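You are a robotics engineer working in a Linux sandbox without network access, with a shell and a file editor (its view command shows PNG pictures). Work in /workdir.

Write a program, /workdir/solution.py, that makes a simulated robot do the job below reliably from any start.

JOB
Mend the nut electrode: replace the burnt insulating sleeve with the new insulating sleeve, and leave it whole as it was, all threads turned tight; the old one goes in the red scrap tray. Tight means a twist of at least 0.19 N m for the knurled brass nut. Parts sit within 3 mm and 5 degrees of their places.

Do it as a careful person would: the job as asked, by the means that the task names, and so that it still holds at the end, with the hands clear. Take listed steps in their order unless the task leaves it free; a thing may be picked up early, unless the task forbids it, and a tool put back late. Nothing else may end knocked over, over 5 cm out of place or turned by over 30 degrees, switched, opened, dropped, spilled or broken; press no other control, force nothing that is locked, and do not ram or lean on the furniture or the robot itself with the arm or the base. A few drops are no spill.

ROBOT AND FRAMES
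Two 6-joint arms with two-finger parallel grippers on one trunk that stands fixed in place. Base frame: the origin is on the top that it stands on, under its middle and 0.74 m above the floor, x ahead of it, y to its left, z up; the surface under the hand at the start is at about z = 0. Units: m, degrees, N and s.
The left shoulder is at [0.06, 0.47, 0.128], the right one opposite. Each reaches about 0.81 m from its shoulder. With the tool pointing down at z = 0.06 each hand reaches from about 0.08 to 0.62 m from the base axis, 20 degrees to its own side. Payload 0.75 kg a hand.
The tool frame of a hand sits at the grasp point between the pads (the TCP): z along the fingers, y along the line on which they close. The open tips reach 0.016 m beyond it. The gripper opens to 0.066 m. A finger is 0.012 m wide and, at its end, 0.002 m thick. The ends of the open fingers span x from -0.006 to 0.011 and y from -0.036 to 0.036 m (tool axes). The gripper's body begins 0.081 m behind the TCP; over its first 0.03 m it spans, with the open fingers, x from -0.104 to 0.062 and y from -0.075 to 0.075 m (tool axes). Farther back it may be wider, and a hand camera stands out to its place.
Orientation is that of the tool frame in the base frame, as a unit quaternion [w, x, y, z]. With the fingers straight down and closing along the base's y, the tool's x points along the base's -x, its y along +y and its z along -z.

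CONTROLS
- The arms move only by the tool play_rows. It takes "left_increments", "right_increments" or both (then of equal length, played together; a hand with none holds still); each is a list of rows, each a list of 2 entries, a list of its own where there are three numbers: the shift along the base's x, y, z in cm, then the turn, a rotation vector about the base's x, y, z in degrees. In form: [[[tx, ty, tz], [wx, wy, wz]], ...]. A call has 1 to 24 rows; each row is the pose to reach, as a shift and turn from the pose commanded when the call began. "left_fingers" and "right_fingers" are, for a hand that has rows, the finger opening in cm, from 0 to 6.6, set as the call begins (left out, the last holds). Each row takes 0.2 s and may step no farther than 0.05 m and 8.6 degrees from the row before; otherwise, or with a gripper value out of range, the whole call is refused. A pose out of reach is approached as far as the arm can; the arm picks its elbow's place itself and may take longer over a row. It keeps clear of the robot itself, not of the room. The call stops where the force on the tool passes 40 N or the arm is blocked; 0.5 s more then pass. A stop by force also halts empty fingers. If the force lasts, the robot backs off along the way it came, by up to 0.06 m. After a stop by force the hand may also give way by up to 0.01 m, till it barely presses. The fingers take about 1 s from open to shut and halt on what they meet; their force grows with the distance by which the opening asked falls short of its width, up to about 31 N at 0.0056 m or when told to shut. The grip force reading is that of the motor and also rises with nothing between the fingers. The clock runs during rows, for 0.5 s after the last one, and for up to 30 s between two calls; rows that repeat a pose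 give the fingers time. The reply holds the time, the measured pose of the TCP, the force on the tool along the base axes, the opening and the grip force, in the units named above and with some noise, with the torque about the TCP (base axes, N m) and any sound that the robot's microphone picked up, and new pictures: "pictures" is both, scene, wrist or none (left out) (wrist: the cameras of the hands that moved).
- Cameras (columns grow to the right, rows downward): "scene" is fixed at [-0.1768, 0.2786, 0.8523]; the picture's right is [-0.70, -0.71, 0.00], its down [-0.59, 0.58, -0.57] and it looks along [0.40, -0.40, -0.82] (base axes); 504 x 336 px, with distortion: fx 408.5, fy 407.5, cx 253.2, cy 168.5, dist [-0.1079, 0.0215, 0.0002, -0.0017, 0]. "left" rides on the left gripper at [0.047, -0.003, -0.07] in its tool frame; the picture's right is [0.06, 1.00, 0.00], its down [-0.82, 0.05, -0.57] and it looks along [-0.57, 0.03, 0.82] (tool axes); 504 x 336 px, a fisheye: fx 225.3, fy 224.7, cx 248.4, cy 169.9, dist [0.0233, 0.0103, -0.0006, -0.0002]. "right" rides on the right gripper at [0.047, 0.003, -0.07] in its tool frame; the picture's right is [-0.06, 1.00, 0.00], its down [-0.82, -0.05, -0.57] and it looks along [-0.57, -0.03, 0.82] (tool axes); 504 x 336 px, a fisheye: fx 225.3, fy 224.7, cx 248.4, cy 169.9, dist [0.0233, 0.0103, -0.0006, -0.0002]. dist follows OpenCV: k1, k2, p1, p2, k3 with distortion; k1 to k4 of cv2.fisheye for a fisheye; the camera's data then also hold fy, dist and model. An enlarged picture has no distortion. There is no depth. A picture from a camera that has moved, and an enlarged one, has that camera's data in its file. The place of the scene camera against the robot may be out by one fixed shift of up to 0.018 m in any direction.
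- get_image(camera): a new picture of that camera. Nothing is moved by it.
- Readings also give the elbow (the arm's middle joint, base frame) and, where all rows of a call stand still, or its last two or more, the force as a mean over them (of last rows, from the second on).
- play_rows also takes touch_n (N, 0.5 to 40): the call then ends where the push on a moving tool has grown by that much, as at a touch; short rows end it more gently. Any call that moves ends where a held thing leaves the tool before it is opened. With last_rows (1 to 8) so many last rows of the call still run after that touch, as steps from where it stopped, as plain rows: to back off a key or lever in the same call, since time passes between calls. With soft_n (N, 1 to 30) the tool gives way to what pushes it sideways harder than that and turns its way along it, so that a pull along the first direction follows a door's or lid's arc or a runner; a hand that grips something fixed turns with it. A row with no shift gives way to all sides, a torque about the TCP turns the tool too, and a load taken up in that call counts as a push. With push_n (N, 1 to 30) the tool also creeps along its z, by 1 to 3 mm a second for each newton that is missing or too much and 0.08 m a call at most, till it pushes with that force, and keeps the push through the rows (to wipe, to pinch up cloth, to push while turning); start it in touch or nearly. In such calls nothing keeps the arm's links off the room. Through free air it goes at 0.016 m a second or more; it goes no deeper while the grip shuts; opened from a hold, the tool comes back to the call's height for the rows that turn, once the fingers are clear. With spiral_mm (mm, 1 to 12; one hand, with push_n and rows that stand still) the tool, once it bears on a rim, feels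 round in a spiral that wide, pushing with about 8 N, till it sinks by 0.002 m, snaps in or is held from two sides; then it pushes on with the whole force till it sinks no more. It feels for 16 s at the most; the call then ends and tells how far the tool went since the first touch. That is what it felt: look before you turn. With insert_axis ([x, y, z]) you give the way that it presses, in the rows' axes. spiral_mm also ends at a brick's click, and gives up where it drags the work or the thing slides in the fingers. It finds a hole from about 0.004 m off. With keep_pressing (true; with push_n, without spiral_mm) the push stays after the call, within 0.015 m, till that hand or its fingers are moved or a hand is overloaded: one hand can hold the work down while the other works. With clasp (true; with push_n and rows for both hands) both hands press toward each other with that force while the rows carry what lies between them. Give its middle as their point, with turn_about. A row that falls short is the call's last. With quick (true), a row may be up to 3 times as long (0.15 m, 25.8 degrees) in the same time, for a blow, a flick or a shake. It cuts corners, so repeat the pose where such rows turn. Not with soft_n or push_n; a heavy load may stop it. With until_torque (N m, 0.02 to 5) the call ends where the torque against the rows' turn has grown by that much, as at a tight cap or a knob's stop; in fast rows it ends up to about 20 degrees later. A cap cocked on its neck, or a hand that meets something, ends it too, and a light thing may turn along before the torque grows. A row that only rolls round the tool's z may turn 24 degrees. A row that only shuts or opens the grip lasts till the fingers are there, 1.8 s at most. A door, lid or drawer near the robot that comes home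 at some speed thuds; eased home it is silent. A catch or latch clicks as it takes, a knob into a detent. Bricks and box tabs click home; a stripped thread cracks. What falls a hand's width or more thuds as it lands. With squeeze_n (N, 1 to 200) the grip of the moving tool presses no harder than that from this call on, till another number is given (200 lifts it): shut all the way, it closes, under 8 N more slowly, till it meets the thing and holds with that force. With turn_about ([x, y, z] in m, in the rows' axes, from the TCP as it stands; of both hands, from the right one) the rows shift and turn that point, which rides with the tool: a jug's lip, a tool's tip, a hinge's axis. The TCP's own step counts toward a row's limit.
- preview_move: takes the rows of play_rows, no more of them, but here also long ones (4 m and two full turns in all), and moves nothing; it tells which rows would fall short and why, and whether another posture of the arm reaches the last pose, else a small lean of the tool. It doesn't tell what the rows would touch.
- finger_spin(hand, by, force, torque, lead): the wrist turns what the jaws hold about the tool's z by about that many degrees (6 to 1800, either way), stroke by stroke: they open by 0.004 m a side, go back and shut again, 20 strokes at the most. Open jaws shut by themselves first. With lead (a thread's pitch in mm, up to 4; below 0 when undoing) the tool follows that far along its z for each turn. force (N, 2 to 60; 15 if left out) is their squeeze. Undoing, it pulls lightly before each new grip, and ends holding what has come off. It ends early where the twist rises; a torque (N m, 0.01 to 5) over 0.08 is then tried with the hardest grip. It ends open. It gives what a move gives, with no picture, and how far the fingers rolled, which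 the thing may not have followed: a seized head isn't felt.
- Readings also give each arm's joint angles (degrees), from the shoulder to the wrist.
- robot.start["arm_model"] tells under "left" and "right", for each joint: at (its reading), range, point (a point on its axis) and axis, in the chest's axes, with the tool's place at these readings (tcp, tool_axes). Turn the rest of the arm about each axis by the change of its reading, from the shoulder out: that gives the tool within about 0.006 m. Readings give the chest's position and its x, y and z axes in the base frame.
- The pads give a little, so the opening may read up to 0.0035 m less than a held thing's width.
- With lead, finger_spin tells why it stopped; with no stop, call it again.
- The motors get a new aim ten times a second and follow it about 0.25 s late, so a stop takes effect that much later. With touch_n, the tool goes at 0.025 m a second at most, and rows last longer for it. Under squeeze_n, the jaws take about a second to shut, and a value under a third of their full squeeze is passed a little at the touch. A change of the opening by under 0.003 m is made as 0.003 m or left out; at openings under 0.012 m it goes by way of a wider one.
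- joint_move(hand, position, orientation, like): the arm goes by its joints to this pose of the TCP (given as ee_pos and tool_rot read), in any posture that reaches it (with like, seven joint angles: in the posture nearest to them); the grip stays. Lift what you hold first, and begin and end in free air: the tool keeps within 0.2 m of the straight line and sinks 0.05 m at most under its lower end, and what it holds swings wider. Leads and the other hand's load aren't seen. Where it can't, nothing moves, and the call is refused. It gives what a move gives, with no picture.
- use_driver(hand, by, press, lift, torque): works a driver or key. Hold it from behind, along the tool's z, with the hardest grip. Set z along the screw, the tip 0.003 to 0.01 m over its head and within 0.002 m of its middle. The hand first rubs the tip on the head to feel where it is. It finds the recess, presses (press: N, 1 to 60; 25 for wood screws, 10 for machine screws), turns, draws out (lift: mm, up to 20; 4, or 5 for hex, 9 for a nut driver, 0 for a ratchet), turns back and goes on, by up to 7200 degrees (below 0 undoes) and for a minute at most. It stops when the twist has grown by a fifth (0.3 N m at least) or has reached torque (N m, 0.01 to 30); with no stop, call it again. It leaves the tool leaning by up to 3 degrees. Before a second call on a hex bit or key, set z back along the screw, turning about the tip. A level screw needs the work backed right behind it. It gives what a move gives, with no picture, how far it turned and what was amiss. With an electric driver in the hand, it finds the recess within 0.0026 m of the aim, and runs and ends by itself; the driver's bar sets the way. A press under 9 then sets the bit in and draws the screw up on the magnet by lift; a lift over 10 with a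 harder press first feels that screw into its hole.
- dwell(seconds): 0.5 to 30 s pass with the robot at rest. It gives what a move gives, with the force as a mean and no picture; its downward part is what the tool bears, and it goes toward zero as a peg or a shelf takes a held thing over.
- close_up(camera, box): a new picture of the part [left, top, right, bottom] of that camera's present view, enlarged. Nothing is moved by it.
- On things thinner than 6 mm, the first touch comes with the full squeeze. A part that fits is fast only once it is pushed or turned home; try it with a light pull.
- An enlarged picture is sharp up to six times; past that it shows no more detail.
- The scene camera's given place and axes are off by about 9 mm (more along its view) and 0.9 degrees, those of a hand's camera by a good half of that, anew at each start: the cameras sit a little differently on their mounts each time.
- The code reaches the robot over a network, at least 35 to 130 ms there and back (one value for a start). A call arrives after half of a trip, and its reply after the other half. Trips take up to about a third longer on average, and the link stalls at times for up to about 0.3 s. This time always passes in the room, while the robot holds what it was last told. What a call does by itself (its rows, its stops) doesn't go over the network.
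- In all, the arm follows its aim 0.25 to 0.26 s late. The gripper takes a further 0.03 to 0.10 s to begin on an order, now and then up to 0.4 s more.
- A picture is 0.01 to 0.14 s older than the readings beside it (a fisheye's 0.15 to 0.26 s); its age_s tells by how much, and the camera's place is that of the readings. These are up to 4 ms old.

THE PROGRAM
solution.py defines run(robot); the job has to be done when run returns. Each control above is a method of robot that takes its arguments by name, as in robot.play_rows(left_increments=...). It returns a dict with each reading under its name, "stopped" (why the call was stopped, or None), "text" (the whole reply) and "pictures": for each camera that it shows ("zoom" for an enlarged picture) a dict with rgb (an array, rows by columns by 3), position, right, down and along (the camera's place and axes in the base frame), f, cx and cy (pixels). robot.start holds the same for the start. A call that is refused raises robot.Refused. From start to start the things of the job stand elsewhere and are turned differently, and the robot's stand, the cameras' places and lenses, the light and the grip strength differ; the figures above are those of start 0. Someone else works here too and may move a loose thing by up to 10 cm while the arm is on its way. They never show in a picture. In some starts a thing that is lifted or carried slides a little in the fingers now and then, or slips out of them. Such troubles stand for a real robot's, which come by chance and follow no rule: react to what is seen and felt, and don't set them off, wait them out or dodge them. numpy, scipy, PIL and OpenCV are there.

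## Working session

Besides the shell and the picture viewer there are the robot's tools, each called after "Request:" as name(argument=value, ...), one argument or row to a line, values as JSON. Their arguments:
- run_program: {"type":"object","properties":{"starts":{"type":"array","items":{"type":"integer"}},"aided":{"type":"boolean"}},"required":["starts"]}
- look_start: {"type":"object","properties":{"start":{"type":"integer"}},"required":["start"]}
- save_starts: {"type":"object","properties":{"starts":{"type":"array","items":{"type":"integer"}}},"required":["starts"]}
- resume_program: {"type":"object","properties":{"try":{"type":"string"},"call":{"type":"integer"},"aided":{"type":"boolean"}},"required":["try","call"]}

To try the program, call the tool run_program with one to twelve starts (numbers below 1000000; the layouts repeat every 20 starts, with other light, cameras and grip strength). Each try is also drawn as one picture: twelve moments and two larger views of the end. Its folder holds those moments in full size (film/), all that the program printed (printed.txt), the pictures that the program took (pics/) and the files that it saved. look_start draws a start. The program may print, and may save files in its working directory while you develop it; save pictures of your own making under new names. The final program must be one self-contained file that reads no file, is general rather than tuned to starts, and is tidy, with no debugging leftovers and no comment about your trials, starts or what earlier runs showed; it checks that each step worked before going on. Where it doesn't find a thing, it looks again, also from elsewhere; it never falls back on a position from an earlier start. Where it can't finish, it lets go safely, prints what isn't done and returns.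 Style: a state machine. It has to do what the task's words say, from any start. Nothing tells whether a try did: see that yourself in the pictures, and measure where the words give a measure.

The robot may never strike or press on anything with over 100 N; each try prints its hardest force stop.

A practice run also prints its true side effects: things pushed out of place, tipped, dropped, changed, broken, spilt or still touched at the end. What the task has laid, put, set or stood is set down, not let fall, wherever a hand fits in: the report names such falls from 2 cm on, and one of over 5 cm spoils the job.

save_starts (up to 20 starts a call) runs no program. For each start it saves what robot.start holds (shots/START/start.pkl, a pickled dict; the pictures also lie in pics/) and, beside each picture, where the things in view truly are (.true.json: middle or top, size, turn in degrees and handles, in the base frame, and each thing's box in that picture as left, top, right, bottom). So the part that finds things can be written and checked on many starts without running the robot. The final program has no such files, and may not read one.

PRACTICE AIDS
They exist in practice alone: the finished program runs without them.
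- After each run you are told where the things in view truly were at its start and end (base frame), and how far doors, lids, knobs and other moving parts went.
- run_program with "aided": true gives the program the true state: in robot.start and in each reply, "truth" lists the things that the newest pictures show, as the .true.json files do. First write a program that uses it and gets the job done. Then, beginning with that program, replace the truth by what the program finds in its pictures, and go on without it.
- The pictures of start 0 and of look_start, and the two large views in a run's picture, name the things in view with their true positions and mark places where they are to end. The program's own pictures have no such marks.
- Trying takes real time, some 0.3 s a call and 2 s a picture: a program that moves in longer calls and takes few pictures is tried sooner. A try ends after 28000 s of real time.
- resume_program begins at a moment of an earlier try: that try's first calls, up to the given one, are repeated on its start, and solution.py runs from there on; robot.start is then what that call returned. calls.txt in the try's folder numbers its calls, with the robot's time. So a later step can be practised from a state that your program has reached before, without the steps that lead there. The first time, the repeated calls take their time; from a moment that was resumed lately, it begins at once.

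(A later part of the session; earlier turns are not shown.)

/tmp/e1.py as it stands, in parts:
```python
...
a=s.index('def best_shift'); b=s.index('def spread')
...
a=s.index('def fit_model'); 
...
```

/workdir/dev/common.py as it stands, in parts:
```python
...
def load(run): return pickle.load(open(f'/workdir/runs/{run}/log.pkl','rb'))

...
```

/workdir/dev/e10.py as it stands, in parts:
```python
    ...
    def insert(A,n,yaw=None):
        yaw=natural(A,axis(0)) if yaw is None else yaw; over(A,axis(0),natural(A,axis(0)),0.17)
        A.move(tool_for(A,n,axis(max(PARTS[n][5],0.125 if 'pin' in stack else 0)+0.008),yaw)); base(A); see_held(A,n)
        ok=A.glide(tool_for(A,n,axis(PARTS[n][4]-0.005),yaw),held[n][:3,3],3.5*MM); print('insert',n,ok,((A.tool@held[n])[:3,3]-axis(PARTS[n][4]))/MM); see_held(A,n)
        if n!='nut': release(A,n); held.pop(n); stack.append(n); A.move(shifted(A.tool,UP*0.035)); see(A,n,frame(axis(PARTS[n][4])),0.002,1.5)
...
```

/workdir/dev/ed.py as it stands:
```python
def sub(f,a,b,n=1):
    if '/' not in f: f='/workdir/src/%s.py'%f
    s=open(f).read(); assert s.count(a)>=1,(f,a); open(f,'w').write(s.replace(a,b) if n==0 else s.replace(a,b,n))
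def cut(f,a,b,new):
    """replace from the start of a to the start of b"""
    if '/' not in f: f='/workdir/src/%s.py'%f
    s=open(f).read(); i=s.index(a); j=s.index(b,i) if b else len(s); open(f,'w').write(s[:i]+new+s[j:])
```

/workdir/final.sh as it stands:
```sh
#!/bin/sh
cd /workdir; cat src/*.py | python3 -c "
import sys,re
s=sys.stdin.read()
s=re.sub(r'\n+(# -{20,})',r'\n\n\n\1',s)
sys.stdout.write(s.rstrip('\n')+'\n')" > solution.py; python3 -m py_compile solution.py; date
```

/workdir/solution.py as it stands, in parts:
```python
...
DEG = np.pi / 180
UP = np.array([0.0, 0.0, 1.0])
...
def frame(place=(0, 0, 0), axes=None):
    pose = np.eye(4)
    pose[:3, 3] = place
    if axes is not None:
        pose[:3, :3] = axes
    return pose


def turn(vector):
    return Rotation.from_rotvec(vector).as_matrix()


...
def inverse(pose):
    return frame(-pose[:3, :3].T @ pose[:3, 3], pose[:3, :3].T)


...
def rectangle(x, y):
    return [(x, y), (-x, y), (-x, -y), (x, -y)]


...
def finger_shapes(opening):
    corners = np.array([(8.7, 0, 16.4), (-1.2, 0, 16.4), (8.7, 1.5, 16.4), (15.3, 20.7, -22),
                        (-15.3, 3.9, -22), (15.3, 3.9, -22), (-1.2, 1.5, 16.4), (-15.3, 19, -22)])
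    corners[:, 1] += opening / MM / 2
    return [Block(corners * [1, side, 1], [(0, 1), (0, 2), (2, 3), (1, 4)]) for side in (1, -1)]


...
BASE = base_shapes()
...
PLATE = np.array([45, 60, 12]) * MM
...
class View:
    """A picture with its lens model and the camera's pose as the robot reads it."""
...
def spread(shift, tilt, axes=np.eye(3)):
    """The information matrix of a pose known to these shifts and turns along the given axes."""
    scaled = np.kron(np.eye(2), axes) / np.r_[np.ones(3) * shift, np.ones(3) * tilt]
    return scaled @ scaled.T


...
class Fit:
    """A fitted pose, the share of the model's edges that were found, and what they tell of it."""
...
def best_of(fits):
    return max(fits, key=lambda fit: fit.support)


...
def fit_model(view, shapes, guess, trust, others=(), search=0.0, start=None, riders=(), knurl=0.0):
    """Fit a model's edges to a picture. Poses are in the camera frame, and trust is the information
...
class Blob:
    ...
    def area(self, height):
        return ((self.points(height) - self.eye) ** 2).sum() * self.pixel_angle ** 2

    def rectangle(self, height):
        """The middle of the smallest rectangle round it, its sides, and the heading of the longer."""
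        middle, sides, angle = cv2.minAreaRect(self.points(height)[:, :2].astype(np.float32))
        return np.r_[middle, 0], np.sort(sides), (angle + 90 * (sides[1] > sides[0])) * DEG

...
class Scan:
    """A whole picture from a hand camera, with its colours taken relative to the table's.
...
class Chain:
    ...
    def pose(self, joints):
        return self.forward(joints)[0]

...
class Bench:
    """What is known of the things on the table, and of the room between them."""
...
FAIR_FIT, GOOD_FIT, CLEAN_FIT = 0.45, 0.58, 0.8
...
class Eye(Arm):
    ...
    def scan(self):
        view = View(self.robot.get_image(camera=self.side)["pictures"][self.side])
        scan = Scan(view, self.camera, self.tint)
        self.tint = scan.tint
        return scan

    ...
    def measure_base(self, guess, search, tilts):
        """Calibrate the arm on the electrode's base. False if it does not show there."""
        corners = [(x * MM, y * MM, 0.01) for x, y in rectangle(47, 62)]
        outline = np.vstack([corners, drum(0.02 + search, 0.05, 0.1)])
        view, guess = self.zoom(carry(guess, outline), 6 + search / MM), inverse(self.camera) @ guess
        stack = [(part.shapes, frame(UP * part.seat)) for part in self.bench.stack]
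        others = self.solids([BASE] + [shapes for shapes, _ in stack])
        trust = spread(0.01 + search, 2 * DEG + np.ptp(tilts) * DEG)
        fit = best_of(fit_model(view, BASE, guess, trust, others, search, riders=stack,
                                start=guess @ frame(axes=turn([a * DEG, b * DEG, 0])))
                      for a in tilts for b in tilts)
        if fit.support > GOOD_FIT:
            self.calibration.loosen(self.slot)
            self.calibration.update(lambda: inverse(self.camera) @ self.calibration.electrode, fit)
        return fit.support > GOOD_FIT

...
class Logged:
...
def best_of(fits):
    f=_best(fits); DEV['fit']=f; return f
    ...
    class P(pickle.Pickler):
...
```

View /tmp/a.png

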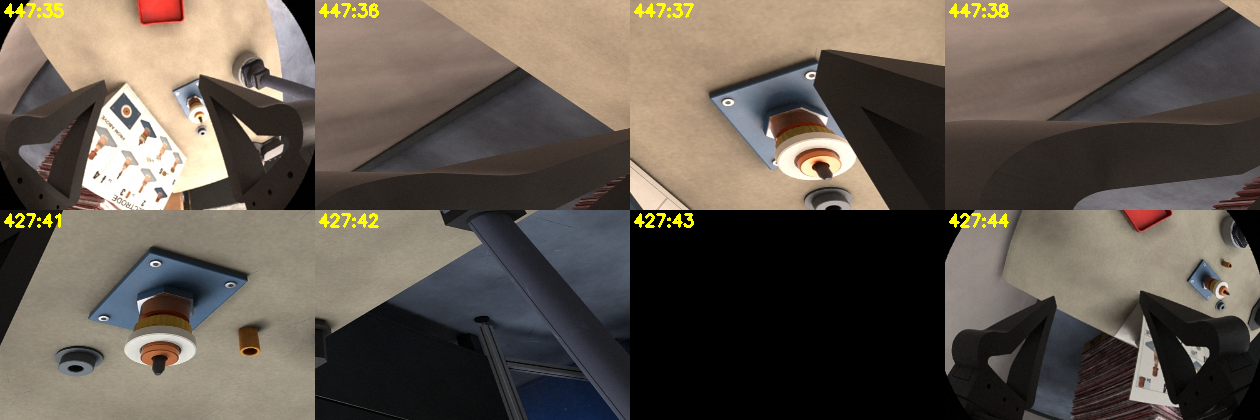

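```bash
cd /tmp/off && cat > fb.py <<'E'
import sys,glob,pickle,time; sys.path.insert(0,'/workdir')
import solution as S, numpy as np
from solution import *
S.say=lambda *a:None; P=S._print
b=Bench(); stack=[(p.shapes,frame(UP*p.seat)) for p in b.stack]
for r in sorted(glob.glob('/workdir/runs/047_*')+glob.glob('/workdir/runs/034_*')):
    L=pickle.load(open(r+'/log.pkl','rb')); out=[]; zooms=0
    for c,(name,k,rep,pre) in enumerate(L[:56]):
        if name=='get_image': scan=(c,k['camera'],rep); zooms=0
        if name=='close_up' and pre['note'].get('look')=='base' and L[c-1][0] in('get_image','close_up') and c-scan[0]<=3:
            side=k['camera']; a=pre[side]; sc=Scan(View(scan[2]['pictures'][side]),a['camera'],a['tint'])
            blobs=sorted([x for x in sc.blobs('blue') if 0.003<x.area(PLATE[2])<0.02],key=lambda x:-x.bordered)
            mid,sides,along=blobs[c-scan[0]-1].rectangle(PLATE[2])
            if abs(mid[1])>0.12 or not 0.05<mid[0]<0.4: continue
            view=View(rep['pictures']['zoom']); others=[(finger_shapes(a['opening']),inverse(a['mount']))]
            def go(yaws):
                fits=[]
                for y in yaws:
                    g=inverse(a['camera'])@frame(mid,turn(UP*(along%np.pi-np.pi/2+y*DEG)))
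                    fits+=[S.fit_model(view,BASE,g,spread(0.025,10*DEG),others,0.015,riders=stack,start=g@frame(axes=turn([p*DEG,q*DEG,0]))) for p in(-4,0,4) for q in(-4,0,4)]
                return max(fits,key=lambda f:f.support)
            f=go([0])
            if f.support<0.85:
                f2=max((S.fit_model(view,BASE,f.pose,spread(0.025,10*DEG),others,0.015,riders=stack,start=f.pose@frame(axes=turn([p*DEG,q*DEG,0]))) for p in(-4,0,4) for q in(-4,0,4)),key=lambda f:f.support)
                out.append('%d%s yaw%.0f sides%s first %.2f again %.2f yaws %.2f'%(c,side[0],(along%np.pi)/DEG-90,(sides*1000).round(),f.support,f2.support,go([-8,8]).support))
            else: out.append('%.2f'%f.support)
    P(r[-3:],' | '.join(out),flush=True)
E
timeout 560 python3 fb.py
```

```text
193 0.96 | 36r yaw-8 sides[ 84. 113.] first 0.78 again 0.78 yaws 0.64
194 15l yaw-1 sides[ 89. 116.] first 0.78 again 0.78 yaws 0.78 | 36r yaw-3 sides[ 88. 119.] first 0.71 again 0.71 yaws 0.39
195 0.89 | 0.87
196 0.94 | 36r yaw-1 sides[ 85. 115.] first 0.84 again 0.84 yaws 0.40
197 15l yaw2 sides[ 86. 118.] first 0.71 again 0.72 yaws 0.42 | 36r yaw-4 sides[ 87. 118.] first 0.70 again 0.70 yaws 0.49
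198 15l yaw1 sides[ 88. 122.] first 0.70 again 0.70 yaws 0.70 | 36r yaw-2 sides[ 90. 119.] first 0.73 again 0.74 yaws 0.48
199 15l yaw-2 sides[ 87. 115.] first 0.83 again 0.83 yaws 0.60 | 36r yaw2 sides[ 86. 117.] first 0.84 again 0.84 yaws 0.40
200 0.95 | 0.88
201 15l yaw4 sides[ 90. 127.] first 0.78 again 0.78 yaws 0.58 | 36r yaw2 sides[ 86. 123.] first 0.60 again 0.60 yaws 0.41
205 0.97 | 36r yaw-1 sides[ 86. 120.] first 0.84 again 0.84 yaws 0.40
207 0.95 | 41r yaw3 sides[ 92. 135.] first 0.75 again 0.86 yaws 0.51
212 0.97 | 0.87
400 0.96 | 36r yaw4 sides[ 85. 115.] first 0.84 again 0.85 yaws 0.42
402 0.92 | 36r yaw2 sides[ 85. 121.] first 0.80 again 0.80 yaws 0.56
405 0.94 | 36r yaw-1 sides[ 86. 121.] first 0.84 again 0.84 yaws 0.40
407 0.95 | 36r yaw1 sides[ 88. 114.] first 0.80 again 0.81 yaws 0.43
409 0.95 | 36r yaw4 sides[ 90. 120.] first 0.80 again 0.80 yaws 0.52
413 0.92 | 36r yaw-6 sides[ 84. 112.] first 0.81 again 0.80 yaws 0.57
414 15l yaw-2 sides[ 88. 115.] first 0.75 again 0.75 yaws 0.75 | 36r yaw-2 sides[ 87. 118.] first 0.69 again 0.68 yaws 0.45
416 0.94 | 36r yaw-1 sides[ 84. 114.] first 0.77 again 0.78 yaws 0.39
419 0.90 | 0.86
427 0.93 | 36r yaw-6 sides[ 69. 123.] first 0.45 again 0.87 yaws 0.84 | 41r yaw4 sides[ 91. 135.] first 0.54 again 0.86 yaws 0.51 | 0.87
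433 0.93 | 36r yaw-2 sides[ 57. 112.] first 0.45 again 0.52 yaws 0.35 | 0.86
447 0.97 | 37r yaw-89 sides[72. 83.] first 0.43 again 0.45 yaws 0.31 | 41r yaw3 sides[ 92. 135.] first 0.66 again 0.79 yaws 0.49
```

```bash
cd /workdir && python3 - <<'E'
import sys; sys.path.insert(0,'dev')
from ed import *
sub('55_eye','''        fit = best_of(fit_model(view, BASE, guess, trust, others, search, riders=stack,
                                start=guess @ frame(axes=turn([a * DEG, b * DEG, 0])))
                      for a in tilts for b in tilts)
''','''        fit = Fit(guess)
        for _ in range(3):
            starts = [fit.pose @ frame(axes=turn([a * DEG, b * DEG, 0])) for a in tilts for b in tilts]
            fit = best_of([fit] + [fit_model(view, BASE, fit.pose, trust, others, search, start, stack)
                                   for start in starts])
            if fit.support > CLEAN_FIT:
                break
''')
E
./final.sh; awk 'length>110' solution.py; grep -c "truth\|pickle\|open(" solution.py; cp -r src dev/old/src_048
```

```text
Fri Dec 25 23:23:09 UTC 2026
0
```

Request:
run_program(
  starts=[507,519,501,503,504,506,508,510,511,512,514,517],
)

```text
start 507: the program ran to its end; ended at 804 s after 685 calls; force stops 0; side effects: none; picture: runs/048_start507/film.png
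truly, at the start (base frame, m): new insulating sleeve middle [0.105, 0.043, 0.019], turned -129.0 degrees; black guide pin middle [0.2, 0.02, 0.096], turned -90.0 degrees; copper head middle [0.2, 0.02, 0.087], turned -90.0 degrees; white spatter ring middle [0.2, 0.02, 0.087], turned -90.0 degrees; knurled brass nut middle [0.2, 0.02, 0.07], turned -90.0 degrees; scrap top [0.147, -0.287, 0.004], turned -115.0 degrees; leaflet middle [0.439, 0.082, 0.133], turned -87.0 degrees; pin holder middle [0.22, 0.16, 0.011], turned -90.0 degrees; red scrap tray middle [0.147, -0.287, 0.015], turned -115.0 degrees
truly, at the end (base frame, m): black guide pin middle [0.2, 0.02, 0.096], turned -86.0 degrees; copper head middle [0.2, 0.02, 0.087], turned -89.0 degrees; white spatter ring middle [0.2, 0.019, 0.087], turned -90.0 degrees; knurled brass nut middle [0.2, 0.02, 0.07], turned 85.0 degrees; burnt insulating sleeve middle [0.15, -0.267, 0.023], turned -99.0 degrees; scrap top [0.148, -0.286, 0.004], turned -115.0 degrees; leaflet middle [0.439, 0.082, 0.133], turned -87.0 degrees; red scrap tray middle [0.148, -0.286, 0.015], turned -115.0 degrees; pin holder middle [0.221, 0.16, 0.011], turned -90.0 degrees
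The electrode is mended.

start 519: the program ran to its end; ended at 778 s after 668 calls; force stops 0; side effects: none; picture: runs/048_start519/film.png
truly, at the start (base frame, m): new insulating sleeve middle [0.249, 0.05, 0.019], turned 38.0 degrees; black guide pin middle [0.25, -0.03, 0.096], turned -90.0 degrees; copper head middle [0.25, -0.03, 0.087], turned -90.0 degrees; white spatter ring middle [0.25, -0.03, 0.087], turned -90.0 degrees; knurled brass nut middle [0.25, -0.03, 0.07], turned -90.0 degrees; scrap top [0.141, -0.277, 0.004], turned -98.0 degrees; leaflet middle [0.473, 0.026, 0.133], turned -94.0 degrees; pin holder middle [0.27, 0.11, 0.011], turned -90.0 degrees; red scrap tray middle [0.141, -0.277, 0.015], turned -98.0 degrees
truly, at the end (base frame, m): black guide pin middle [0.25, -0.031, 0.096], turned -88.0 degrees; copper head middle [0.25, -0.031, 0.087], turned -90.0 degrees; white spatter ring middle [0.25, -0.03, 0.087], turned -75.0 degrees; knurled brass nut middle [0.25, -0.03, 0.07], turned -114.0 degrees; burnt insulating sleeve middle [0.143, -0.256, 0.023], turned -89.0 degrees; scrap top [0.141, -0.277, 0.004], turned -98.0 degrees; red scrap tray middle [0.141, -0.277, 0.015], turned -98.0 degrees; leaflet middle [0.473, 0.026, 0.133], turned -94.0 degrees; pin holder middle [0.269, 0.11, 0.011], turned -90.0 degrees
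The electrode is mended.

start 501: the program ran to its end; ended at 788 s after 684 calls; force stops 0; side effects: none; picture: runs/048_start501/film.png
truly, at the start (base frame, m): new insulating sleeve middle [0.206, 0.153, 0.019], turned 129.0 degrees; black guide pin middle [0.3, -0.03, 0.096], turned -90.0 degrees; copper head middle [0.3, -0.03, 0.087], turned -90.0 degrees; white spatter ring middle [0.3, -0.03, 0.087], turned -90.0 degrees; knurled brass nut middle [0.3, -0.03, 0.07], turned -90.0 degrees; scrap top [0.208, -0.194, 0.004], turned -93.0 degrees; pin holder middle [0.32, 0.11, 0.011], turned -90.0 degrees; leaflet middle [0.515, 0.068, 0.133], turned -81.0 degrees; red scrap tray middle [0.208, -0.194, 0.015], turned -93.0 degrees
truly, at the end (base frame, m): new insulating sleeve middle [0.3, -0.03, 0.069], turned 133.0 degrees; black guide pin middle [0.301, -0.03, 0.096], turned -90.0 degrees; copper head middle [0.3, -0.03, 0.087], turned -90.0 degrees; white spatter ring middle [0.299, -0.03, 0.087], turned -96.0 degrees; knurled brass nut middle [0.3, -0.03, 0.07], turned -78.0 degrees; burnt insulating sleeve middle [0.204, -0.196, 0.023], turned -90.0 degrees; scrap top [0.208, -0.194, 0.004], turned -93.0 degrees; leaflet middle [0.515, 0.068, 0.133], turned -81.0 degrees; red scrap tray middle [0.208, -0.194, 0.015], turned -93.0 degrees; pin holder middle [0.321, 0.108, 0.011], turned -90.0 degrees
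The electrode is mended.

start 503: the program ran to its end; ended at 820 s after 716 calls; force stops 0; side effects: none; picture: runs/048_start503/film.png
truly, at the start (base frame, m): new insulating sleeve middle [0.301, 0.213, 0.019], turned 154.0 degrees; black guide pin middle [0.25, 0.02, 0.096], turned -90.0 degrees; copper head middle [0.25, 0.02, 0.087], turned -90.0 degrees; white spatter ring middle [0.25, 0.02, 0.087], turned -90.0 degrees; knurled brass nut middle [0.25, 0.02, 0.07], turned -90.0 degrees; scrap top [0.242, -0.202, 0.004], turned -54.0 degrees; leaflet middle [0.452, 0.003, 0.133], turned -90.0 degrees; pin holder middle [0.27, 0.16, 0.011], turned -90.0 degrees; red scrap tray middle [0.242, -0.202, 0.015], turned -54.0 degrees
truly, at the end (base frame, m): black guide pin middle [0.25, 0.02, 0.096], turned -90.0 degrees; copper head middle [0.25, 0.02, 0.087], turned -88.0 degrees; white spatter ring middle [0.25, 0.02, 0.087], turned -84.0 degrees; knurled brass nut middle [0.25, 0.02, 0.07], turned -98.0 degrees; burnt insulating sleeve middle [0.24, -0.203, 0.023], turned -106.0 degrees; scrap top [0.242, -0.202, 0.004], turned -54.0 degrees; red scrap tray middle [0.242, -0.202, 0.015], turned -54.0 degrees; pin holder middle [0.27, 0.16, 0.011], turned -90.0 degrees; leaflet middle [0.452, 0.003, 0.133], turned -90.0 degrees
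The electrode is mended.

start 504: the program ran to its end; ended at 771 s after 668 calls; force stops 0; side effects: none; picture: runs/048_start504/film.png
truly, at the start (base frame, m): new insulating sleeve middle [0.203, 0.157, 0.019], turned 107.0 degrees; black guide pin middle [0.25, -0.03, 0.096], turned -90.0 degrees; copper head middle [0.25, -0.03, 0.087], turned -90.0 degrees; white spatter ring middle [0.25, -0.03, 0.087], turned -90.0 degrees; knurled brass nut middle [0.25, -0.03, 0.07], turned -90.0 degrees; scrap top [0.217, -0.231, 0.004], turned -107.0 degrees; leaflet middle [0.447, -0.116, 0.133], turned -83.0 degrees; pin holder middle [0.27, 0.11, 0.011], turned -90.0 degrees; red scrap tray middle [0.217, -0.231, 0.015], turned -107.0 degrees
truly, at the end (base frame, m): black guide pin middle [0.25, -0.03, 0.096], turned -87.0 degrees; copper head middle [0.25, -0.031, 0.087], turned -87.0 degrees; white spatter ring middle [0.249, -0.031, 0.087], turned -93.0 degrees; knurled brass nut middle [0.25, -0.03, 0.07], turned -74.0 degrees; burnt insulating sleeve middle [0.21, -0.233, 0.023], turned -101.0 degrees; scrap top [0.217, -0.231, 0.004], turned -107.0 degrees; leaflet middle [0.447, -0.116, 0.133], turned -83.0 degrees; red scrap tray middle [0.217, -0.231, 0.015], turned -107.0 degrees; pin holder middle [0.27, 0.11, 0.011], turned -90.0 degrees
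The electrode is mended.

start 506: the program ran to its end; ended at 780 s after 683 calls; force stops 0; side effects: none; picture: runs/048_start506/film.png
truly, at the start (base frame, m): new insulating sleeve middle [0.153, 0.082, 0.019], turned -97.0 degrees; black guide pin middle [0.25, 0.02, 0.096], turned -90.0 degrees; copper head middle [0.25, 0.02, 0.087], turned -90.0 degrees; white spatter ring middle [0.25, 0.02, 0.087], turned -90.0 degrees; knurled brass nut middle [0.25, 0.02, 0.07], turned -90.0 degrees; scrap top [0.228, -0.249, 0.004], turned -82.0 degrees; leaflet middle [0.428, 0.112, 0.133], turned -90.0 degrees; pin holder middle [0.27, 0.16, 0.011], turned -90.0 degrees; red scrap tray middle [0.228, -0.249, 0.015], turned -82.0 degrees
truly, at the end (base frame, m): black guide pin middle [0.25, 0.02, 0.096], turned -91.0 degrees; copper head middle [0.249, 0.02, 0.087], turned -72.0 degrees; white spatter ring middle [0.248, 0.02, 0.087], turned 137.0 degrees; knurled brass nut middle [0.25, 0.02, 0.07], turned -105.0 degrees; burnt insulating sleeve middle [0.222, -0.247, 0.023], turned -105.0 degrees; scrap top [0.228, -0.249, 0.004], turned -82.0 degrees; leaflet middle [0.428, 0.112, 0.133], turned -90.0 degrees; red scrap tray middle [0.228, -0.249, 0.015], turned -82.0 degrees; pin holder middle [0.269, 0.16, 0.011], turned -90.0 degrees
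The electrode is mended.

start 508: the program ran to its end; ended at 847 s after 699 calls; force stops 0; side effects: none; picture: runs/048_start508/film.png
truly, at the start (base frame, m): new insulating sleeve middle [0.221, 0.185, 0.019], turned 81.0 degrees; black guide pin middle [0.25, 0.02, 0.096], turned -90.0 degrees; copper head middle [0.25, 0.02, 0.087], turned -90.0 degrees; white spatter ring middle [0.25, 0.02, 0.087], turned -90.0 degrees; knurled brass nut middle [0.25, 0.02, 0.07], turned -90.0 degrees; scrap top [0.166, -0.162, 0.004], turned -113.0 degrees; pin holder middle [0.27, 0.16, 0.011], turned -90.0 degrees; leaflet middle [0.486, -0.056, 0.133], turned -94.0 degrees; red scrap tray middle [0.166, -0.162, 0.015], turned -113.0 degrees
truly, at the end (base frame, m): black guide pin middle [0.25, 0.02, 0.096], turned -82.0 degrees; copper head middle [0.25, 0.02, 0.087], turned -82.0 degrees; white spatter ring middle [0.249, 0.02, 0.087], turned -135.0 degrees; knurled brass nut middle [0.25, 0.02, 0.07], turned -86.0 degrees; burnt insulating sleeve middle [0.162, -0.155, 0.023], turned -89.0 degrees; scrap top [0.166, -0.162, 0.004], turned -113.0 degrees; pin holder middle [0.27, 0.16, 0.011], turned -90.0 degrees; leaflet middle [0.486, -0.056, 0.133], turned -94.0 degrees; red scrap tray middle [0.166, -0.162, 0.015], turned -113.0 degrees
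The electrode is mended.

start 510: the program ran to its end; ended at 772 s after 671 calls; force stops 0; side effects: none; picture: runs/048_start510/film.png
truly, at the start (base frame, m): new insulating sleeve middle [0.145, 0.088, 0.019], turned 96.0 degrees; black guide pin middle [0.3, 0.02, 0.096], turned -90.0 degrees; copper head middle [0.3, 0.02, 0.087], turned -90.0 degrees; white spatter ring middle [0.3, 0.02, 0.087], turned -90.0 degrees; knurled brass nut middle [0.3, 0.02, 0.07], turned -90.0 degrees; scrap top [0.216, -0.177, 0.004], turned -52.0 degrees; leaflet middle [0.491, 0.119, 0.133], turned -99.0 degrees; pin holder middle [0.32, 0.16, 0.011], turned -90.0 degrees; red scrap tray middle [0.216, -0.177, 0.015], turned -52.0 degrees
truly, at the end (base frame, m): black guide pin middle [0.3, 0.02, 0.096], turned -89.0 degrees; copper head middle [0.3, 0.02, 0.087], turned -85.0 degrees; white spatter ring middle [0.3, 0.02, 0.087], turned -89.0 degrees; knurled brass nut middle [0.3, 0.02, 0.07], turned -96.0 degrees; burnt insulating sleeve middle [0.213, -0.175, 0.023], turned -92.0 degrees; scrap top [0.216, -0.177, 0.004], turned -52.0 degrees; leaflet middle [0.491, 0.119, 0.133], turned -99.0 degrees; pin holder middle [0.32, 0.16, 0.011], turned -90.0 degrees; red scrap tray middle [0.216, -0.177, 0.015], turned -52.0 degrees
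The electrode is mended.

start 511: the program ran to its end; ended at 781 s after 672 calls; force stops 0; side effects: none; picture: runs/048_start511/film.png
truly, at the start (base frame, m): new insulating sleeve middle [0.158, 0.043, 0.019], turned 157.0 degrees; black guide pin middle [0.3, 0.02, 0.096], turned -90.0 degrees; copper head middle [0.3, 0.02, 0.087], turned -90.0 degrees; white spatter ring middle [0.3, 0.02, 0.087], turned -90.0 degrees; knurled brass nut middle [0.3, 0.02, 0.07], turned -90.0 degrees; scrap top [0.135, -0.162, 0.004], turned -122.0 degrees; leaflet middle [0.497, -0.103, 0.133], turned -97.0 degrees; pin holder middle [0.32, 0.16, 0.011], turned -90.0 degrees; red scrap tray middle [0.135, -0.162, 0.015], turned -122.0 degrees
truly, at the end (base frame, m): black guide pin middle [0.299, 0.02, 0.096], turned -89.0 degrees; copper head middle [0.3, 0.021, 0.087], turned -90.0 degrees; white spatter ring middle [0.3, 0.02, 0.087], turned -90.0 degrees; knurled brass nut middle [0.3, 0.02, 0.07], turned -86.0 degrees; burnt insulating sleeve middle [0.141, -0.143, 0.023], turned -77.0 degrees; scrap top [0.135, -0.162, 0.004], turned -122.0 degrees; leaflet middle [0.497, -0.103, 0.133], turned -97.0 degrees; pin holder middle [0.322, 0.157, 0.011], turned -89.0 degrees
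The electrode is mended.

start 512: the program ran to its end; ended at 817 s after 697 calls; force stops 0; side effects: none; picture: runs/048_start512/film.png
truly, at the start (base frame, m): new insulating sleeve middle [0.327, 0.039, 0.019], turned 58.0 degrees; black guide pin middle [0.25, 0.02, 0.096], turned -90.0 degrees; copper head middle [0.25, 0.02, 0.087], turned -90.0 degrees; white spatter ring middle [0.25, 0.02, 0.087], turned -90.0 degrees; knurled brass nut middle [0.25, 0.02, 0.07], turned -90.0 degrees; scrap top [0.272, -0.207, 0.004], turned -96.0 degrees; leaflet middle [0.479, 0.115, 0.133], turned -86.0 degrees; red scrap tray middle [0.272, -0.207, 0.015], turned -96.0 degrees; pin holder middle [0.27, 0.16, 0.011], turned -90.0 degrees
truly, at the end (base frame, m): black guide pin middle [0.25, 0.02, 0.096], turned -86.0 degrees; copper head middle [0.25, 0.02, 0.087], turned -80.0 degrees; white spatter ring middle [0.25, 0.02, 0.087], turned -83.0 degrees; knurled brass nut middle [0.25, 0.02, 0.07], turned -85.0 degrees; burnt insulating sleeve middle [0.272, -0.207, 0.023], turned -112.0 degrees; scrap top [0.272, -0.207, 0.004], turned -96.0 degrees; leaflet middle [0.479, 0.115, 0.133], turned -86.0 degrees; red scrap tray middle [0.272, -0.207, 0.015], turned -96.0 degrees; pin holder middle [0.27, 0.16, 0.011], turned -90.0 degrees
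lift_clear: the left hand was stopped: stopped in row 2 (left hand): the held thing left the tool; the commanded pose is now the measured one
The electrode is mended.

start 514: the program ran to its end; ended at 788 s after 674 calls; force stops 0; side effects: none; picture: runs/048_start514/film.png
truly, at the start (base frame, m): new insulating sleeve middle [0.082, 0.006, 0.019], turned -145.0 degrees; black guide pin middle [0.3, -0.03, 0.096], turned -90.0 degrees; copper head middle [0.3, -0.03, 0.087], turned -90.0 degrees; white spatter ring middle [0.3, -0.03, 0.087], turned -90.0 degrees; knurled brass nut middle [0.3, -0.03, 0.07], turned -90.0 degrees; scrap top [0.202, -0.185, 0.004], turned -93.0 degrees; pin holder middle [0.32, 0.11, 0.011], turned -90.0 degrees; red scrap tray middle [0.202, -0.185, 0.015], turned -93.0 degrees; leaflet middle [0.512, -0.008, 0.133], turned -93.0 degrees
truly, at the end (base frame, m): new insulating sleeve middle [0.3, -0.03, 0.069], turned -93.0 degrees; black guide pin middle [0.3, -0.03, 0.096], turned -91.0 degrees; copper head middle [0.3, -0.03, 0.087], turned -88.0 degrees; white spatter ring middle [0.3, -0.031, 0.087], turned -121.0 degrees; knurled brass nut middle [0.3, -0.03, 0.07], turned -85.0 degrees; burnt insulating sleeve middle [0.211, -0.18, 0.023], turned -89.0 degrees; scrap top [0.202, -0.184, 0.004], turned -93.0 degrees; red scrap tray middle [0.202, -0.184, 0.015], turned -93.0 degrees; pin holder middle [0.32, 0.109, 0.011], turned -90.0 degrees; leaflet middle [0.512, -0.008, 0.133], turned -93.0 degrees
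The electrode is mended.

start 517: the program ran to its end; ended at 938 s after 787 calls; force stops 0; side effects: none; picture: runs/048_start517/film.png
truly, at the start (base frame, m): new insulating sleeve middle [0.129, -0.052, 0.019], turned -131.0 degrees; black guide pin middle [0.3, 0.02, 0.096], turned -90.0 degrees; copper head middle [0.3, 0.02, 0.087], turned -90.0 degrees; white spatter ring middle [0.3, 0.02, 0.087], turned -90.0 degrees; knurled brass nut middle [0.3, 0.02, 0.07], turned -90.0 degrees; scrap top [0.39, -0.249, 0.004], turned -88.0 degrees; pin holder middle [0.32, 0.16, 0.011], turned -90.0 degrees; leaflet middle [0.484, 0.127, 0.133], turned -98.0 degrees; red scrap tray middle [0.39, -0.249, 0.015], turned -88.0 degrees
truly, at the end (base frame, m): black guide pin middle [0.299, 0.02, 0.096], turned -88.0 degrees; copper head middle [0.299, 0.02, 0.087], turned -81.0 degrees; white spatter ring middle [0.299, 0.02, 0.087], turned -92.0 degrees; knurled brass nut middle [0.3, 0.02, 0.07], turned -95.0 degrees; burnt insulating sleeve middle [0.387, -0.236, 0.013], turned -159.0 degrees; scrap top [0.39, -0.249, 0.004], turned -88.0 degrees; red scrap tray middle [0.39, -0.249, 0.015], turned -88.0 degrees; leaflet middle [0.484, 0.127, 0.133], turned -98.0 degrees; pin holder middle [0.321, 0.159, 0.011], turned -93.0 degrees
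scrap: the scrap tray isn't where it should be
scrap: the scrap tray isn't where it should be
scrap: the scrap tray isn't where it should be
scrap: the scrap tray isn't where it should be
park: the right hand was stopped: stopped in row 13 (right hand): the held thing left the tool; the commanded pose is now the measured one
The electrode is mended.
```

```bash
cd /workdir && ls runs/048_start517 runs/048_start517/pics | head -120 && cat runs/048_start517/printed.txt && wc -l src/*.py solution.py
```

```text
runs/048_start517:
calls.txt
film
film.png
pics
printed.txt
solution.py

runs/048_start517/pics:
000_left.json
000_left.png
000_right.json
000_right.png
000_scene.json
000_scene.png
015_zoom.json
015_zoom.png
017_left.json
017_left.png
018_zoom.json
018_zoom.png
021_zoom.json
021_zoom.png
024_zoom.json
024_zoom.png
026_left.json
026_left.png
027_zoom.json
027_zoom.png
030_left.json
030_left.png
031_zoom.json
031_zoom.png
033_left.json
033_left.png
041_zoom.json
041_zoom.png
043_right.json
043_right.png
044_zoom.json
044_zoom.png
047_zoom.json
047_zoom.png
050_zoom.json
050_zoom.png
052_right.json
052_right.png
053_zoom.json
053_zoom.png
056_right.json
056_right.png
058_right.json
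058_right.png
065_zoom.json
065_zoom.png
066_zoom.json
066_zoom.png
074_zoom.json
074_zoom.png
085_zoom.json
085_zoom.png
090_zoom.json
090_zoom.png
091_left.json
091_left.png
103_zoom.json
103_zoom.png
108_zoom.json
108_zoom.png
109_zoom.json
109_zoom.png
180_zoom.json
180_zoom.png
191_zoom.json
191_zoom.png
197_zoom.json
197_zoom.png
198_left.json
198_left.png
210_zoom.json
210_zoom.png
214_zoom.json
214_zoom.png
215_zoom.json
215_zoom.png
224_zoom.json
224_zoom.png
239_zoom.json
239_zoom.png
243_zoom.json
243_zoom.png
244_left.json
244_left.png
256_zoom.json
256_zoom.png
260_zoom.json
260_zoom.png
261_zoom.json
261_zoom.png
271_zoom.json
271_zoom.png
281_zoom.json
281_zoom.png
284_left.json
284_left.png
286_zoom.json
286_zoom.png
287_zoom.json
287_zoom.png
289_zoom.json
289_zoom.png
290_zoom.json
290_zoom.png
305_zoom.json
305_zoom.png
311_zoom.json
311_zoom.png
312_zoom.json
312_zoom.png
328_zoom.json
scrap: the scrap tray isn't where it should be
scrap: the scrap tray isn't where it should be
scrap: the scrap tray isn't where it should be
scrap: the scrap tray isn't where it should be
park: the right hand was stopped: stopped in row 13 (right hand): the held thing left the tool; the commanded pose is now the measured one
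The electrode is mended.
   106 src/00_head.py
   117 src/10_shapes.py
    83 src/15_models.py
   198 src/20_vision.py
    91 src/25_scan.py
    64 src/30_chain.py
   276 src/40_arm.py
   129 src/50_bench.py
   225 src/55_eye.py
   285 src/60_hand.py
   389 src/70_job.py
  1965 solution.py
  3928 total
```

```bash
cd /workdir && cat src/70_job.py
```

```text
# ---------------------------------------------------------------- the job

STROKE = 320 * DEG
TIGHT_TWIST = 0.27
FARTHEST = 0.57
ASKEW = 22 * DEG
TRIES = 8


class Job:
    """The state machine. Each state is a method that returns the next state, or None at the end."""

    def __init__(self, robot):
        self.robot, self.bench = robot, Bench()
        self.hands = [Hand(robot, side, self.bench) for side in SIDES]
        self.asleep, self.uncalibrated = list(self.hands), list(self.hands)
        self.hand, self.part = self.hands[0], None
        self.tight, self.inspected = True, False

    def run(self):
        state, tries = self.choose, Counter()
        while state:
            tries[state, self.part] += state != self.choose
            if tries[state, self.part] > TRIES:
                state = self.give_up
            try:
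                state = state()
            except (Trouble, self.robot.Refused) as trouble:
                print(f"{state.__name__}: {trouble}")
                if isinstance(trouble, Missing):
                    self.bench.forget(trouble.thing)
                state = {self.give_up: self.finish, self.finish: self.report}.get(state, self.recover)

    def choose(self):
        """Pick the next step from what is where."""
        bench = self.bench
        if self.uncalibrated:
            return self.wake if self.asleep else self.calibrate
        if self.missing():
            return self.search
        if self.hand.load:
            self.part = self.hand.load
            return self.destination()
        if bench.loose_on_top():
            self.part = bench.loose_on_top()
            return self.pick_up
        if bench.old in bench.stack:
            self.part = bench.stack[-1]
            return self.unscrew if self.part is bench.nut else self.take_off
        if bench.nut in bench.stack and not self.tight:
            self.part = bench.nut
            return self.tighten
        self.part = self.wanted_next() if bench.scrapped() else bench.old
        if self.part:
            return self.pick_up
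        return self.finish if self.inspected else self.inspect

    def destination(self):
        """The state that puts the load where it belongs now, as far as the hand can.
        After two attempts with one hold, the load is put aside, to be taken anew."""
        bench, hand = self.bench, self.hand
        hand.attempts += 1
        if hand.attempts > 2:
            return self.park
        if hand.load is bench.old and hand.reach(bench.tray.pose[:3, 3]) < FARTHEST:
            return self.scrap
        if hand.load is self.wanted_next() and abs(hand.askew) < ASKEW:
            return self.fit
        if hand.load is bench.pin and hand.reach(bench.holder.pose[:3, 3]) < FARTHEST:
            return self.park if hand.quarter_turns else self.holster
        return self.park

    def missing(self):
        return [thing for thing in self.bench.things
                if self.bench.pose_of(thing) is None and thing is not self.hand.load]

    def wanted_next(self):
        """The part that belongs on the electrode next, once the burnt sleeve is out."""
        stack, mended = self.bench.stack, self.bench.mended
        return mended[len(stack)] if stack == mended[:len(stack)] != mended else None

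    def use(self, hand):
        """Make this the working hand, with the other one out of the way."""
        if hand is not self.hand:
            self.hand.retire()
            self.hand = hand
            hand.move(hand.lookout(*LOOKOUTS[0]))
        return hand

    def hand_for(self, *places):
        """The hand with least far to stretch for these places; the working one if there is little in it."""
        stretches = [hand.reach(places).max() - 0.015 * (hand is self.hand) for hand in self.hands]
        return self.use(self.hands[np.argmin(stretches)])

    # ---- states: finding out what is where

    def wake(self):
        """Draw a hand back out of the other's way."""
        hand = self.hand = self.asleep[0]
        hand.anchor()
        hand.move(hand.nearest_lookout)
        hand.move(hand.lookout(*LOOKOUTS[-1]))
        self.asleep.remove(hand)
        return self.choose

    def calibrate(self):
        """Find the electrode with one hand, calibrate that hand on it, and survey its side of the table."""
        hand, bench = self.use(self.uncalibrated[0]), self.bench
        for lookout in LOOKOUTS:
            hand.move(hand.lookout(*lookout))
            hand.grip(0.04)
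            if hand.measure_fingers():
                break
        else:
            raise Trouble(f"the {hand.side} fingers don't show")
        for lookout in LOOKOUTS:
            hand.move(hand.lookout(*lookout), fingers=WIDEST)
            if hand.find_base():
                break
        else:
            raise Trouble("the electrode is nowhere to be seen")
        outward = hand.outward(bench.axis())
        above = bench.axis(bench.top() + 0.05) - level(outward) * max(hand.reach(bench.axis()) - 0.52, 0)
        for twist in (-55 * DEG, 55 * DEG):
            hand.move(pointing_down(above, outward + twist))
            hand.recalibrate(roughly=True)
        for lookout in LOOKOUTS[:3]:
            hand.move(hand.lookout(*lookout))
            hand.look_round()
        self.uncalibrated.remove(hand)
        return self.choose

    def search(self):
        """Look for what is missing: on the electrode, and then from more and more places."""
        for part in filter(self.bench.goes_on_top, self.missing()):
            if not self.hand.load and self.on_electrode(part):
                return self.choose
        hands = sorted(self.hands, key=lambda hand: hand is not self.hand)
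        for hand in hands[:1] if self.hand.load else hands:
            self.use(hand).travel(hand.nearest_lookout, **({} if hand.load else {"fingers": WIDEST}))
            for lookout in [hand.nearest_lookout] + [hand.lookout(*lookout) for lookout in LOOKOUTS]:
                hand.move(lookout)
                hand.look_round(self.missing())
                if not self.missing():
                    return self.choose
        raise Trouble("can't find the " + " and the ".join(thing.name for thing in self.missing()))

    def on_electrode(self, part):
        """See whether a missing part has come to rest on the electrode, and note how."""
        bench, hand = self.bench, self.hand_for(self.bench.axis())
        over = pointing_down(bench.axis(), hand.outward(bench.axis()))
        hand.travel(tips_at(over, bench.top() + part.height + 0.014), fingers=WIDEST)
        hand.recalibrate()
        seen = part.pose = hand.find_on_electrode(part)
        if seen is not None and lean(seen) < 5 * DEG and flat_distance(seen[:3, 3], bench.axis()) < 4 * MM:
            if part.seat - 3 * MM < seen[2, 3] < bench.rest(part)[2] + 2.5 * MM:
                bench.put_on(part)
        return seen is not None

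    def inspect(self):
        """Look the tray and the burnt sleeve up afresh, so that the end is judged by what is there."""
        self.hand_for(self.bench.tray.pose[:3, 3])
        self.bench.forget(self.bench.tray)
        self.bench.forget(self.bench.old)
        self.inspected = True
        return self.choose

    # ---- states: taking apart

    def take_off(self):
        """Take hold of the top part on the electrode."""
        bench, part = self.bench, self.part
        holder = {bench.pin: bench.holder, bench.old: bench.tray}.get(part)
        goal = holder.pose[:3, 3] if holder else bench.axis()
        hand = self.hand_for(bench.axis(), goal)
        hand.shut_on(part, hand.reach_for(part, goal))
        return self.lift_clear

    def lift_clear(self):
        """Draw the held part straight up off the electrode."""
        bench, hand, part = self.bench, self.hand, self.part
        bench.forget(part)
        if part is not bench.old:
            hand.measure_load()
        guides = [below.seat + below.height for below in bench.stack if below is not bench.pin]
        if part is bench.head:
            guides.append(bench.top() - 0.008)
        hand.draw_out(bench.axis(), max([BODY_TOP] + guides) + 2 * MM)
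        hand.move(hand.placing(bench.axis(bench.top() + MARGIN), heading(hand.tool)))
        return self.choose

    def unscrew(self):
        """Turn the nut stroke by stroke till it lifts off its thread."""
        bench, nut = self.bench, self.bench.nut
        hand = self.hand_for(bench.axis())
        height, self.tight = self.nut_height(), False
        for _ in range(8):
            self.grip_nut(-STROKE / 2, height)
            hand.roll(20 * DEG)
            hand.roll(STROKE - 20 * DEG)
            height = min(height + THREAD_PITCH * STROKE / (2 * np.pi), nut.seat + THREAD_LENGTH)
            if height > nut.seat + 0.6 * THREAD_LENGTH and hand.slide_to(bench.axis(hand.foot[2] + 7 * MM)):
                return self.lift_clear
            hand.let_go()
        raise Trouble("the nut doesn't come off")

    def nut_height(self):
        """Bring the open fingers over the nut, and see how high on its thread it stands."""
        bench, hand, nut = self.bench, self.hand, self.bench.nut
        hand.travel(pointing_down(bench.axis(0.115), hand.outward(bench.axis())), fingers=0.06)
        hand.recalibrate()
        seen = hand.measure(nut, frame(bench.axis(nut.seat + THREAD_LENGTH / 2)), 2 * MM, depth=3 * MM)
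        if seen is None:
            raise Missing(nut)
        return np.clip(seen[2, 3], nut.seat, nut.seat + THREAD_LENGTH)

    def grip_nut(self, roll, height):
        """Grip the nut at this height on its thread, with the wrist at this angle."""
        bench, hand = self.bench, self.hand
        hand.roll(roll - hand.rolled)
        goal = pointing_down(bench.axis(height + bench.nut.pinch + PADS[2]), heading(hand.tool))
        if hand.tool[2, 3] > goal[2, 3] + 6 * MM:
            hand.glide(goal, TIPS)
        hand.settle(goal, TIPS)
        hand.shut_on(bench.nut, frame(bench.axis(height)))

    # ---- states: putting aside

    def park(self):
        """Put the load on a free spot of the table."""
        hand = self.hand
        spot = self.bench.free_spot(hand, 0.06 * (abs(hand.askew) > ASKEW))
        hand.hover(spot, OVER_ALL)
        hand.measure_load()
        hand.glance()
        hand.hover(spot, MARGIN)
        hand.set_down(spot)
        return self.leave(0.0)

    def leave(self, floor):
        """Let go of the load, and see that it stays where it was put."""
        hand, part = self.hand, self.part
        part.pose = straightened(hand.tool @ hand.hold, floor)
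        hand.let_go()
        hand.back_off(part.span(part.pose)[1])
        hand.locate(part, 5 * MM)
        return self.choose

    def holster(self):
        """Stand the pin in its holder."""
        hand, holder = self.hand, self.bench.holder
        hand.hover(carry(holder.pose, UP * HOLDER_FLOOR), OVER_ALL)
        hand.glance()
        for _ in range(3):
            hand.hover(carry(holder.pose, UP * HOLDER_FLOOR), holder.height + MARGIN)
            hand.measure_load()
            if flat_distance(hand.foot, hand.locate(holder, 20 * MM)[:3, 3]) < 5 * MM:
                break
        hand.press_home(carry(holder.pose, UP * HOLDER_FLOOR))
        return self.leave(HOLDER_FLOOR)

    def scrap(self):
        """Put the burnt sleeve in the tray: in its middle, unless that is too near the arm's own base."""
        hand, tray = self.hand, self.bench.tray
        middle = carry(tray.pose, UP * TRAY_INSIDE[2])
        spot = middle + level(hand.outward(middle)) * np.clip(0.24 - hand.reach(middle), 0, 0.02)
        hand.hover(spot, tray.height + MARGIN)
        hand.measure_load()
        around = spot + drum(0.02, 0, tray.height - spot[2])
        around = around[hand.in_sight(around)]
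        over_tray = hand.scan().shows("red", around).sum() >= max(0.8 * len(around), 5)
        if not (over_tray and hand.lower_to(spot, 6 * MM)):
            raise Missing(tray)
        self.part.pose = straightened(hand.tool @ hand.hold, spot[2])
        hand.let_go()
        hand.back_off(self.part.height + spot[2])
        return self.choose

    # ---- states: putting together

    def pick_up(self):
        """Take a part from where it stands or lies."""
        bench, part = self.bench, self.part
        goal = bench.tray.pose[:3, 3] if part is bench.old else bench.rest(part)
        places = [part.pose[:3, 3], goal]
        direct = upright(part.pose) and any(hand.reach(places).max() < FARTHEST for hand in self.hands)
        hand = self.hand_for(*places) if direct else self.hand_for(places[0])
        pose = hand.reach_for(part, goal)
        hand.shut_on(part, pose)
        if part is bench.loose_on_top():
            return self.lift_clear
        bench.forget(part)
        if part is bench.pin and upright(pose):
            hand.draw_out(pose[:3, 3], bench.holder.height + 2 * MM)
        hand.rise(MARGIN)
        return self.choose

    def fit(self):
        """Put the load in its place on the electrode."""
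        bench, hand, part = self.bench, self.hand, self.part
        hand.hover(bench.rest(part), bench.top() + MARGIN)
        hand.recalibrate()
        hand.measure_load()
        hand.press_home(bench.rest(part))
        bench.put_on(part)
        hand.let_go()
        hand.back_off(bench.rest(part)[2] + part.height)
        seen = hand.measure(part, frame(bench.rest(part)), 2 * MM, 1.5 * DEG)
        if seen is None or np.linalg.norm(seen[:3, 3] - bench.rest(part)) > 3 * MM:
            raise Missing(part)
        return self.choose

    def tighten(self):
        """Run the nut down in steps shorter than the rise of the twist at its seat, and turn it tight."""
        bench, nut = self.bench, self.bench.nut
        hand = self.hand_for(bench.axis())
        height, free, tight = self.nut_height(), [0.1] * 3, False
        for _ in range(8):
            self.grip_nut(STROKE / 2, height)
            hand.step(hand.tool, TIPS, -2 * MM)
            rises = [0.0]
            while not tight and hand.rolled > -STROKE / 2 and self.off_axis() < 5 * MM:
                running = len(rises) > 4 and rises[-1] < 0.09
                hand.roll(-(18 if running else 3) * DEG)
                rises.append(hand.twist - np.median(free))
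                if running:
                    free.append(hand.twist)
                tight = len(rises) > 2 and max(np.mean(rises[-3:]), rises[-1] / 1.6) > TIGHT_TWIST
            height = max(height - THREAD_PITCH * (STROKE / 2 - hand.rolled) / (2 * np.pi), nut.seat)
            hand.let_go()
            if tight:
                break
        hand.rise(0.035)
        hand.roll(-hand.rolled)
        self.tight = tight and self.nut_height() < nut.seat + 2.5 * MM
        if not self.tight:
            raise Trouble("the nut isn't tight on its seat")
        return self.choose

    def off_axis(self):
        return flat_distance(carry(self.hand.tool, TIPS), self.bench.axis())

    # ---- states: trouble, and the end

    def recover(self):
        """After trouble, let go of anything that isn't carried, and take the hand up into free air."""
        bench, hand = self.bench, self.hand
        clear = bench.top() + MARGIN if self.off_axis() < 0.05 else OVER_ALL
        carried = hand.load and hand.load not in bench.stack and hand.holds(hand.load)
        if carried and hand.foot[2] < clear:
            carried = hand.glide(shifted(hand.tool, UP * (clear - hand.foot[2])), PADS, force=12.0)
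        if not carried:
            hand.let_go()
            hand.back_off(max(clear, hand.tool[2, 3] - 0.03))
        if hand.adrift:
            hand.travel(hand.nearest_lookout)
            hand.anchor()
        return self.choose

    def give_up(self):
        """Get free, and set down by feel whatever is still held."""
        hand, part = self.hand, self.hand.load
        self.recover()
        if hand.load:
            spot = self.bench.free_spot(hand, 0.0)
            hand.hover(spot, MARGIN)
            hand.slide_to(spot - UP * 12 * MM)
            part.pose = hand.tool @ hand.hold
            hand.let_go()
            hand.back_off(OVER_ALL)
        return self.finish

    def finish(self):
        """Take the hand away."""
        self.hand.retire()
        return self.report

    def report(self):
        bench = self.bench
        undone = [f"the {part.name} isn't fitted" for part in bench.mended if part not in bench.stack]
        undone += ["the burnt sleeve isn't seen in the tray"] * (not bench.scrapped())
        undone += ["the nut isn't tight"] * (not self.tight)
        print("Not done: " + "; ".join(undone) if undone else "The electrode is mended.")


def run(robot):
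    Job(robot).run()
```

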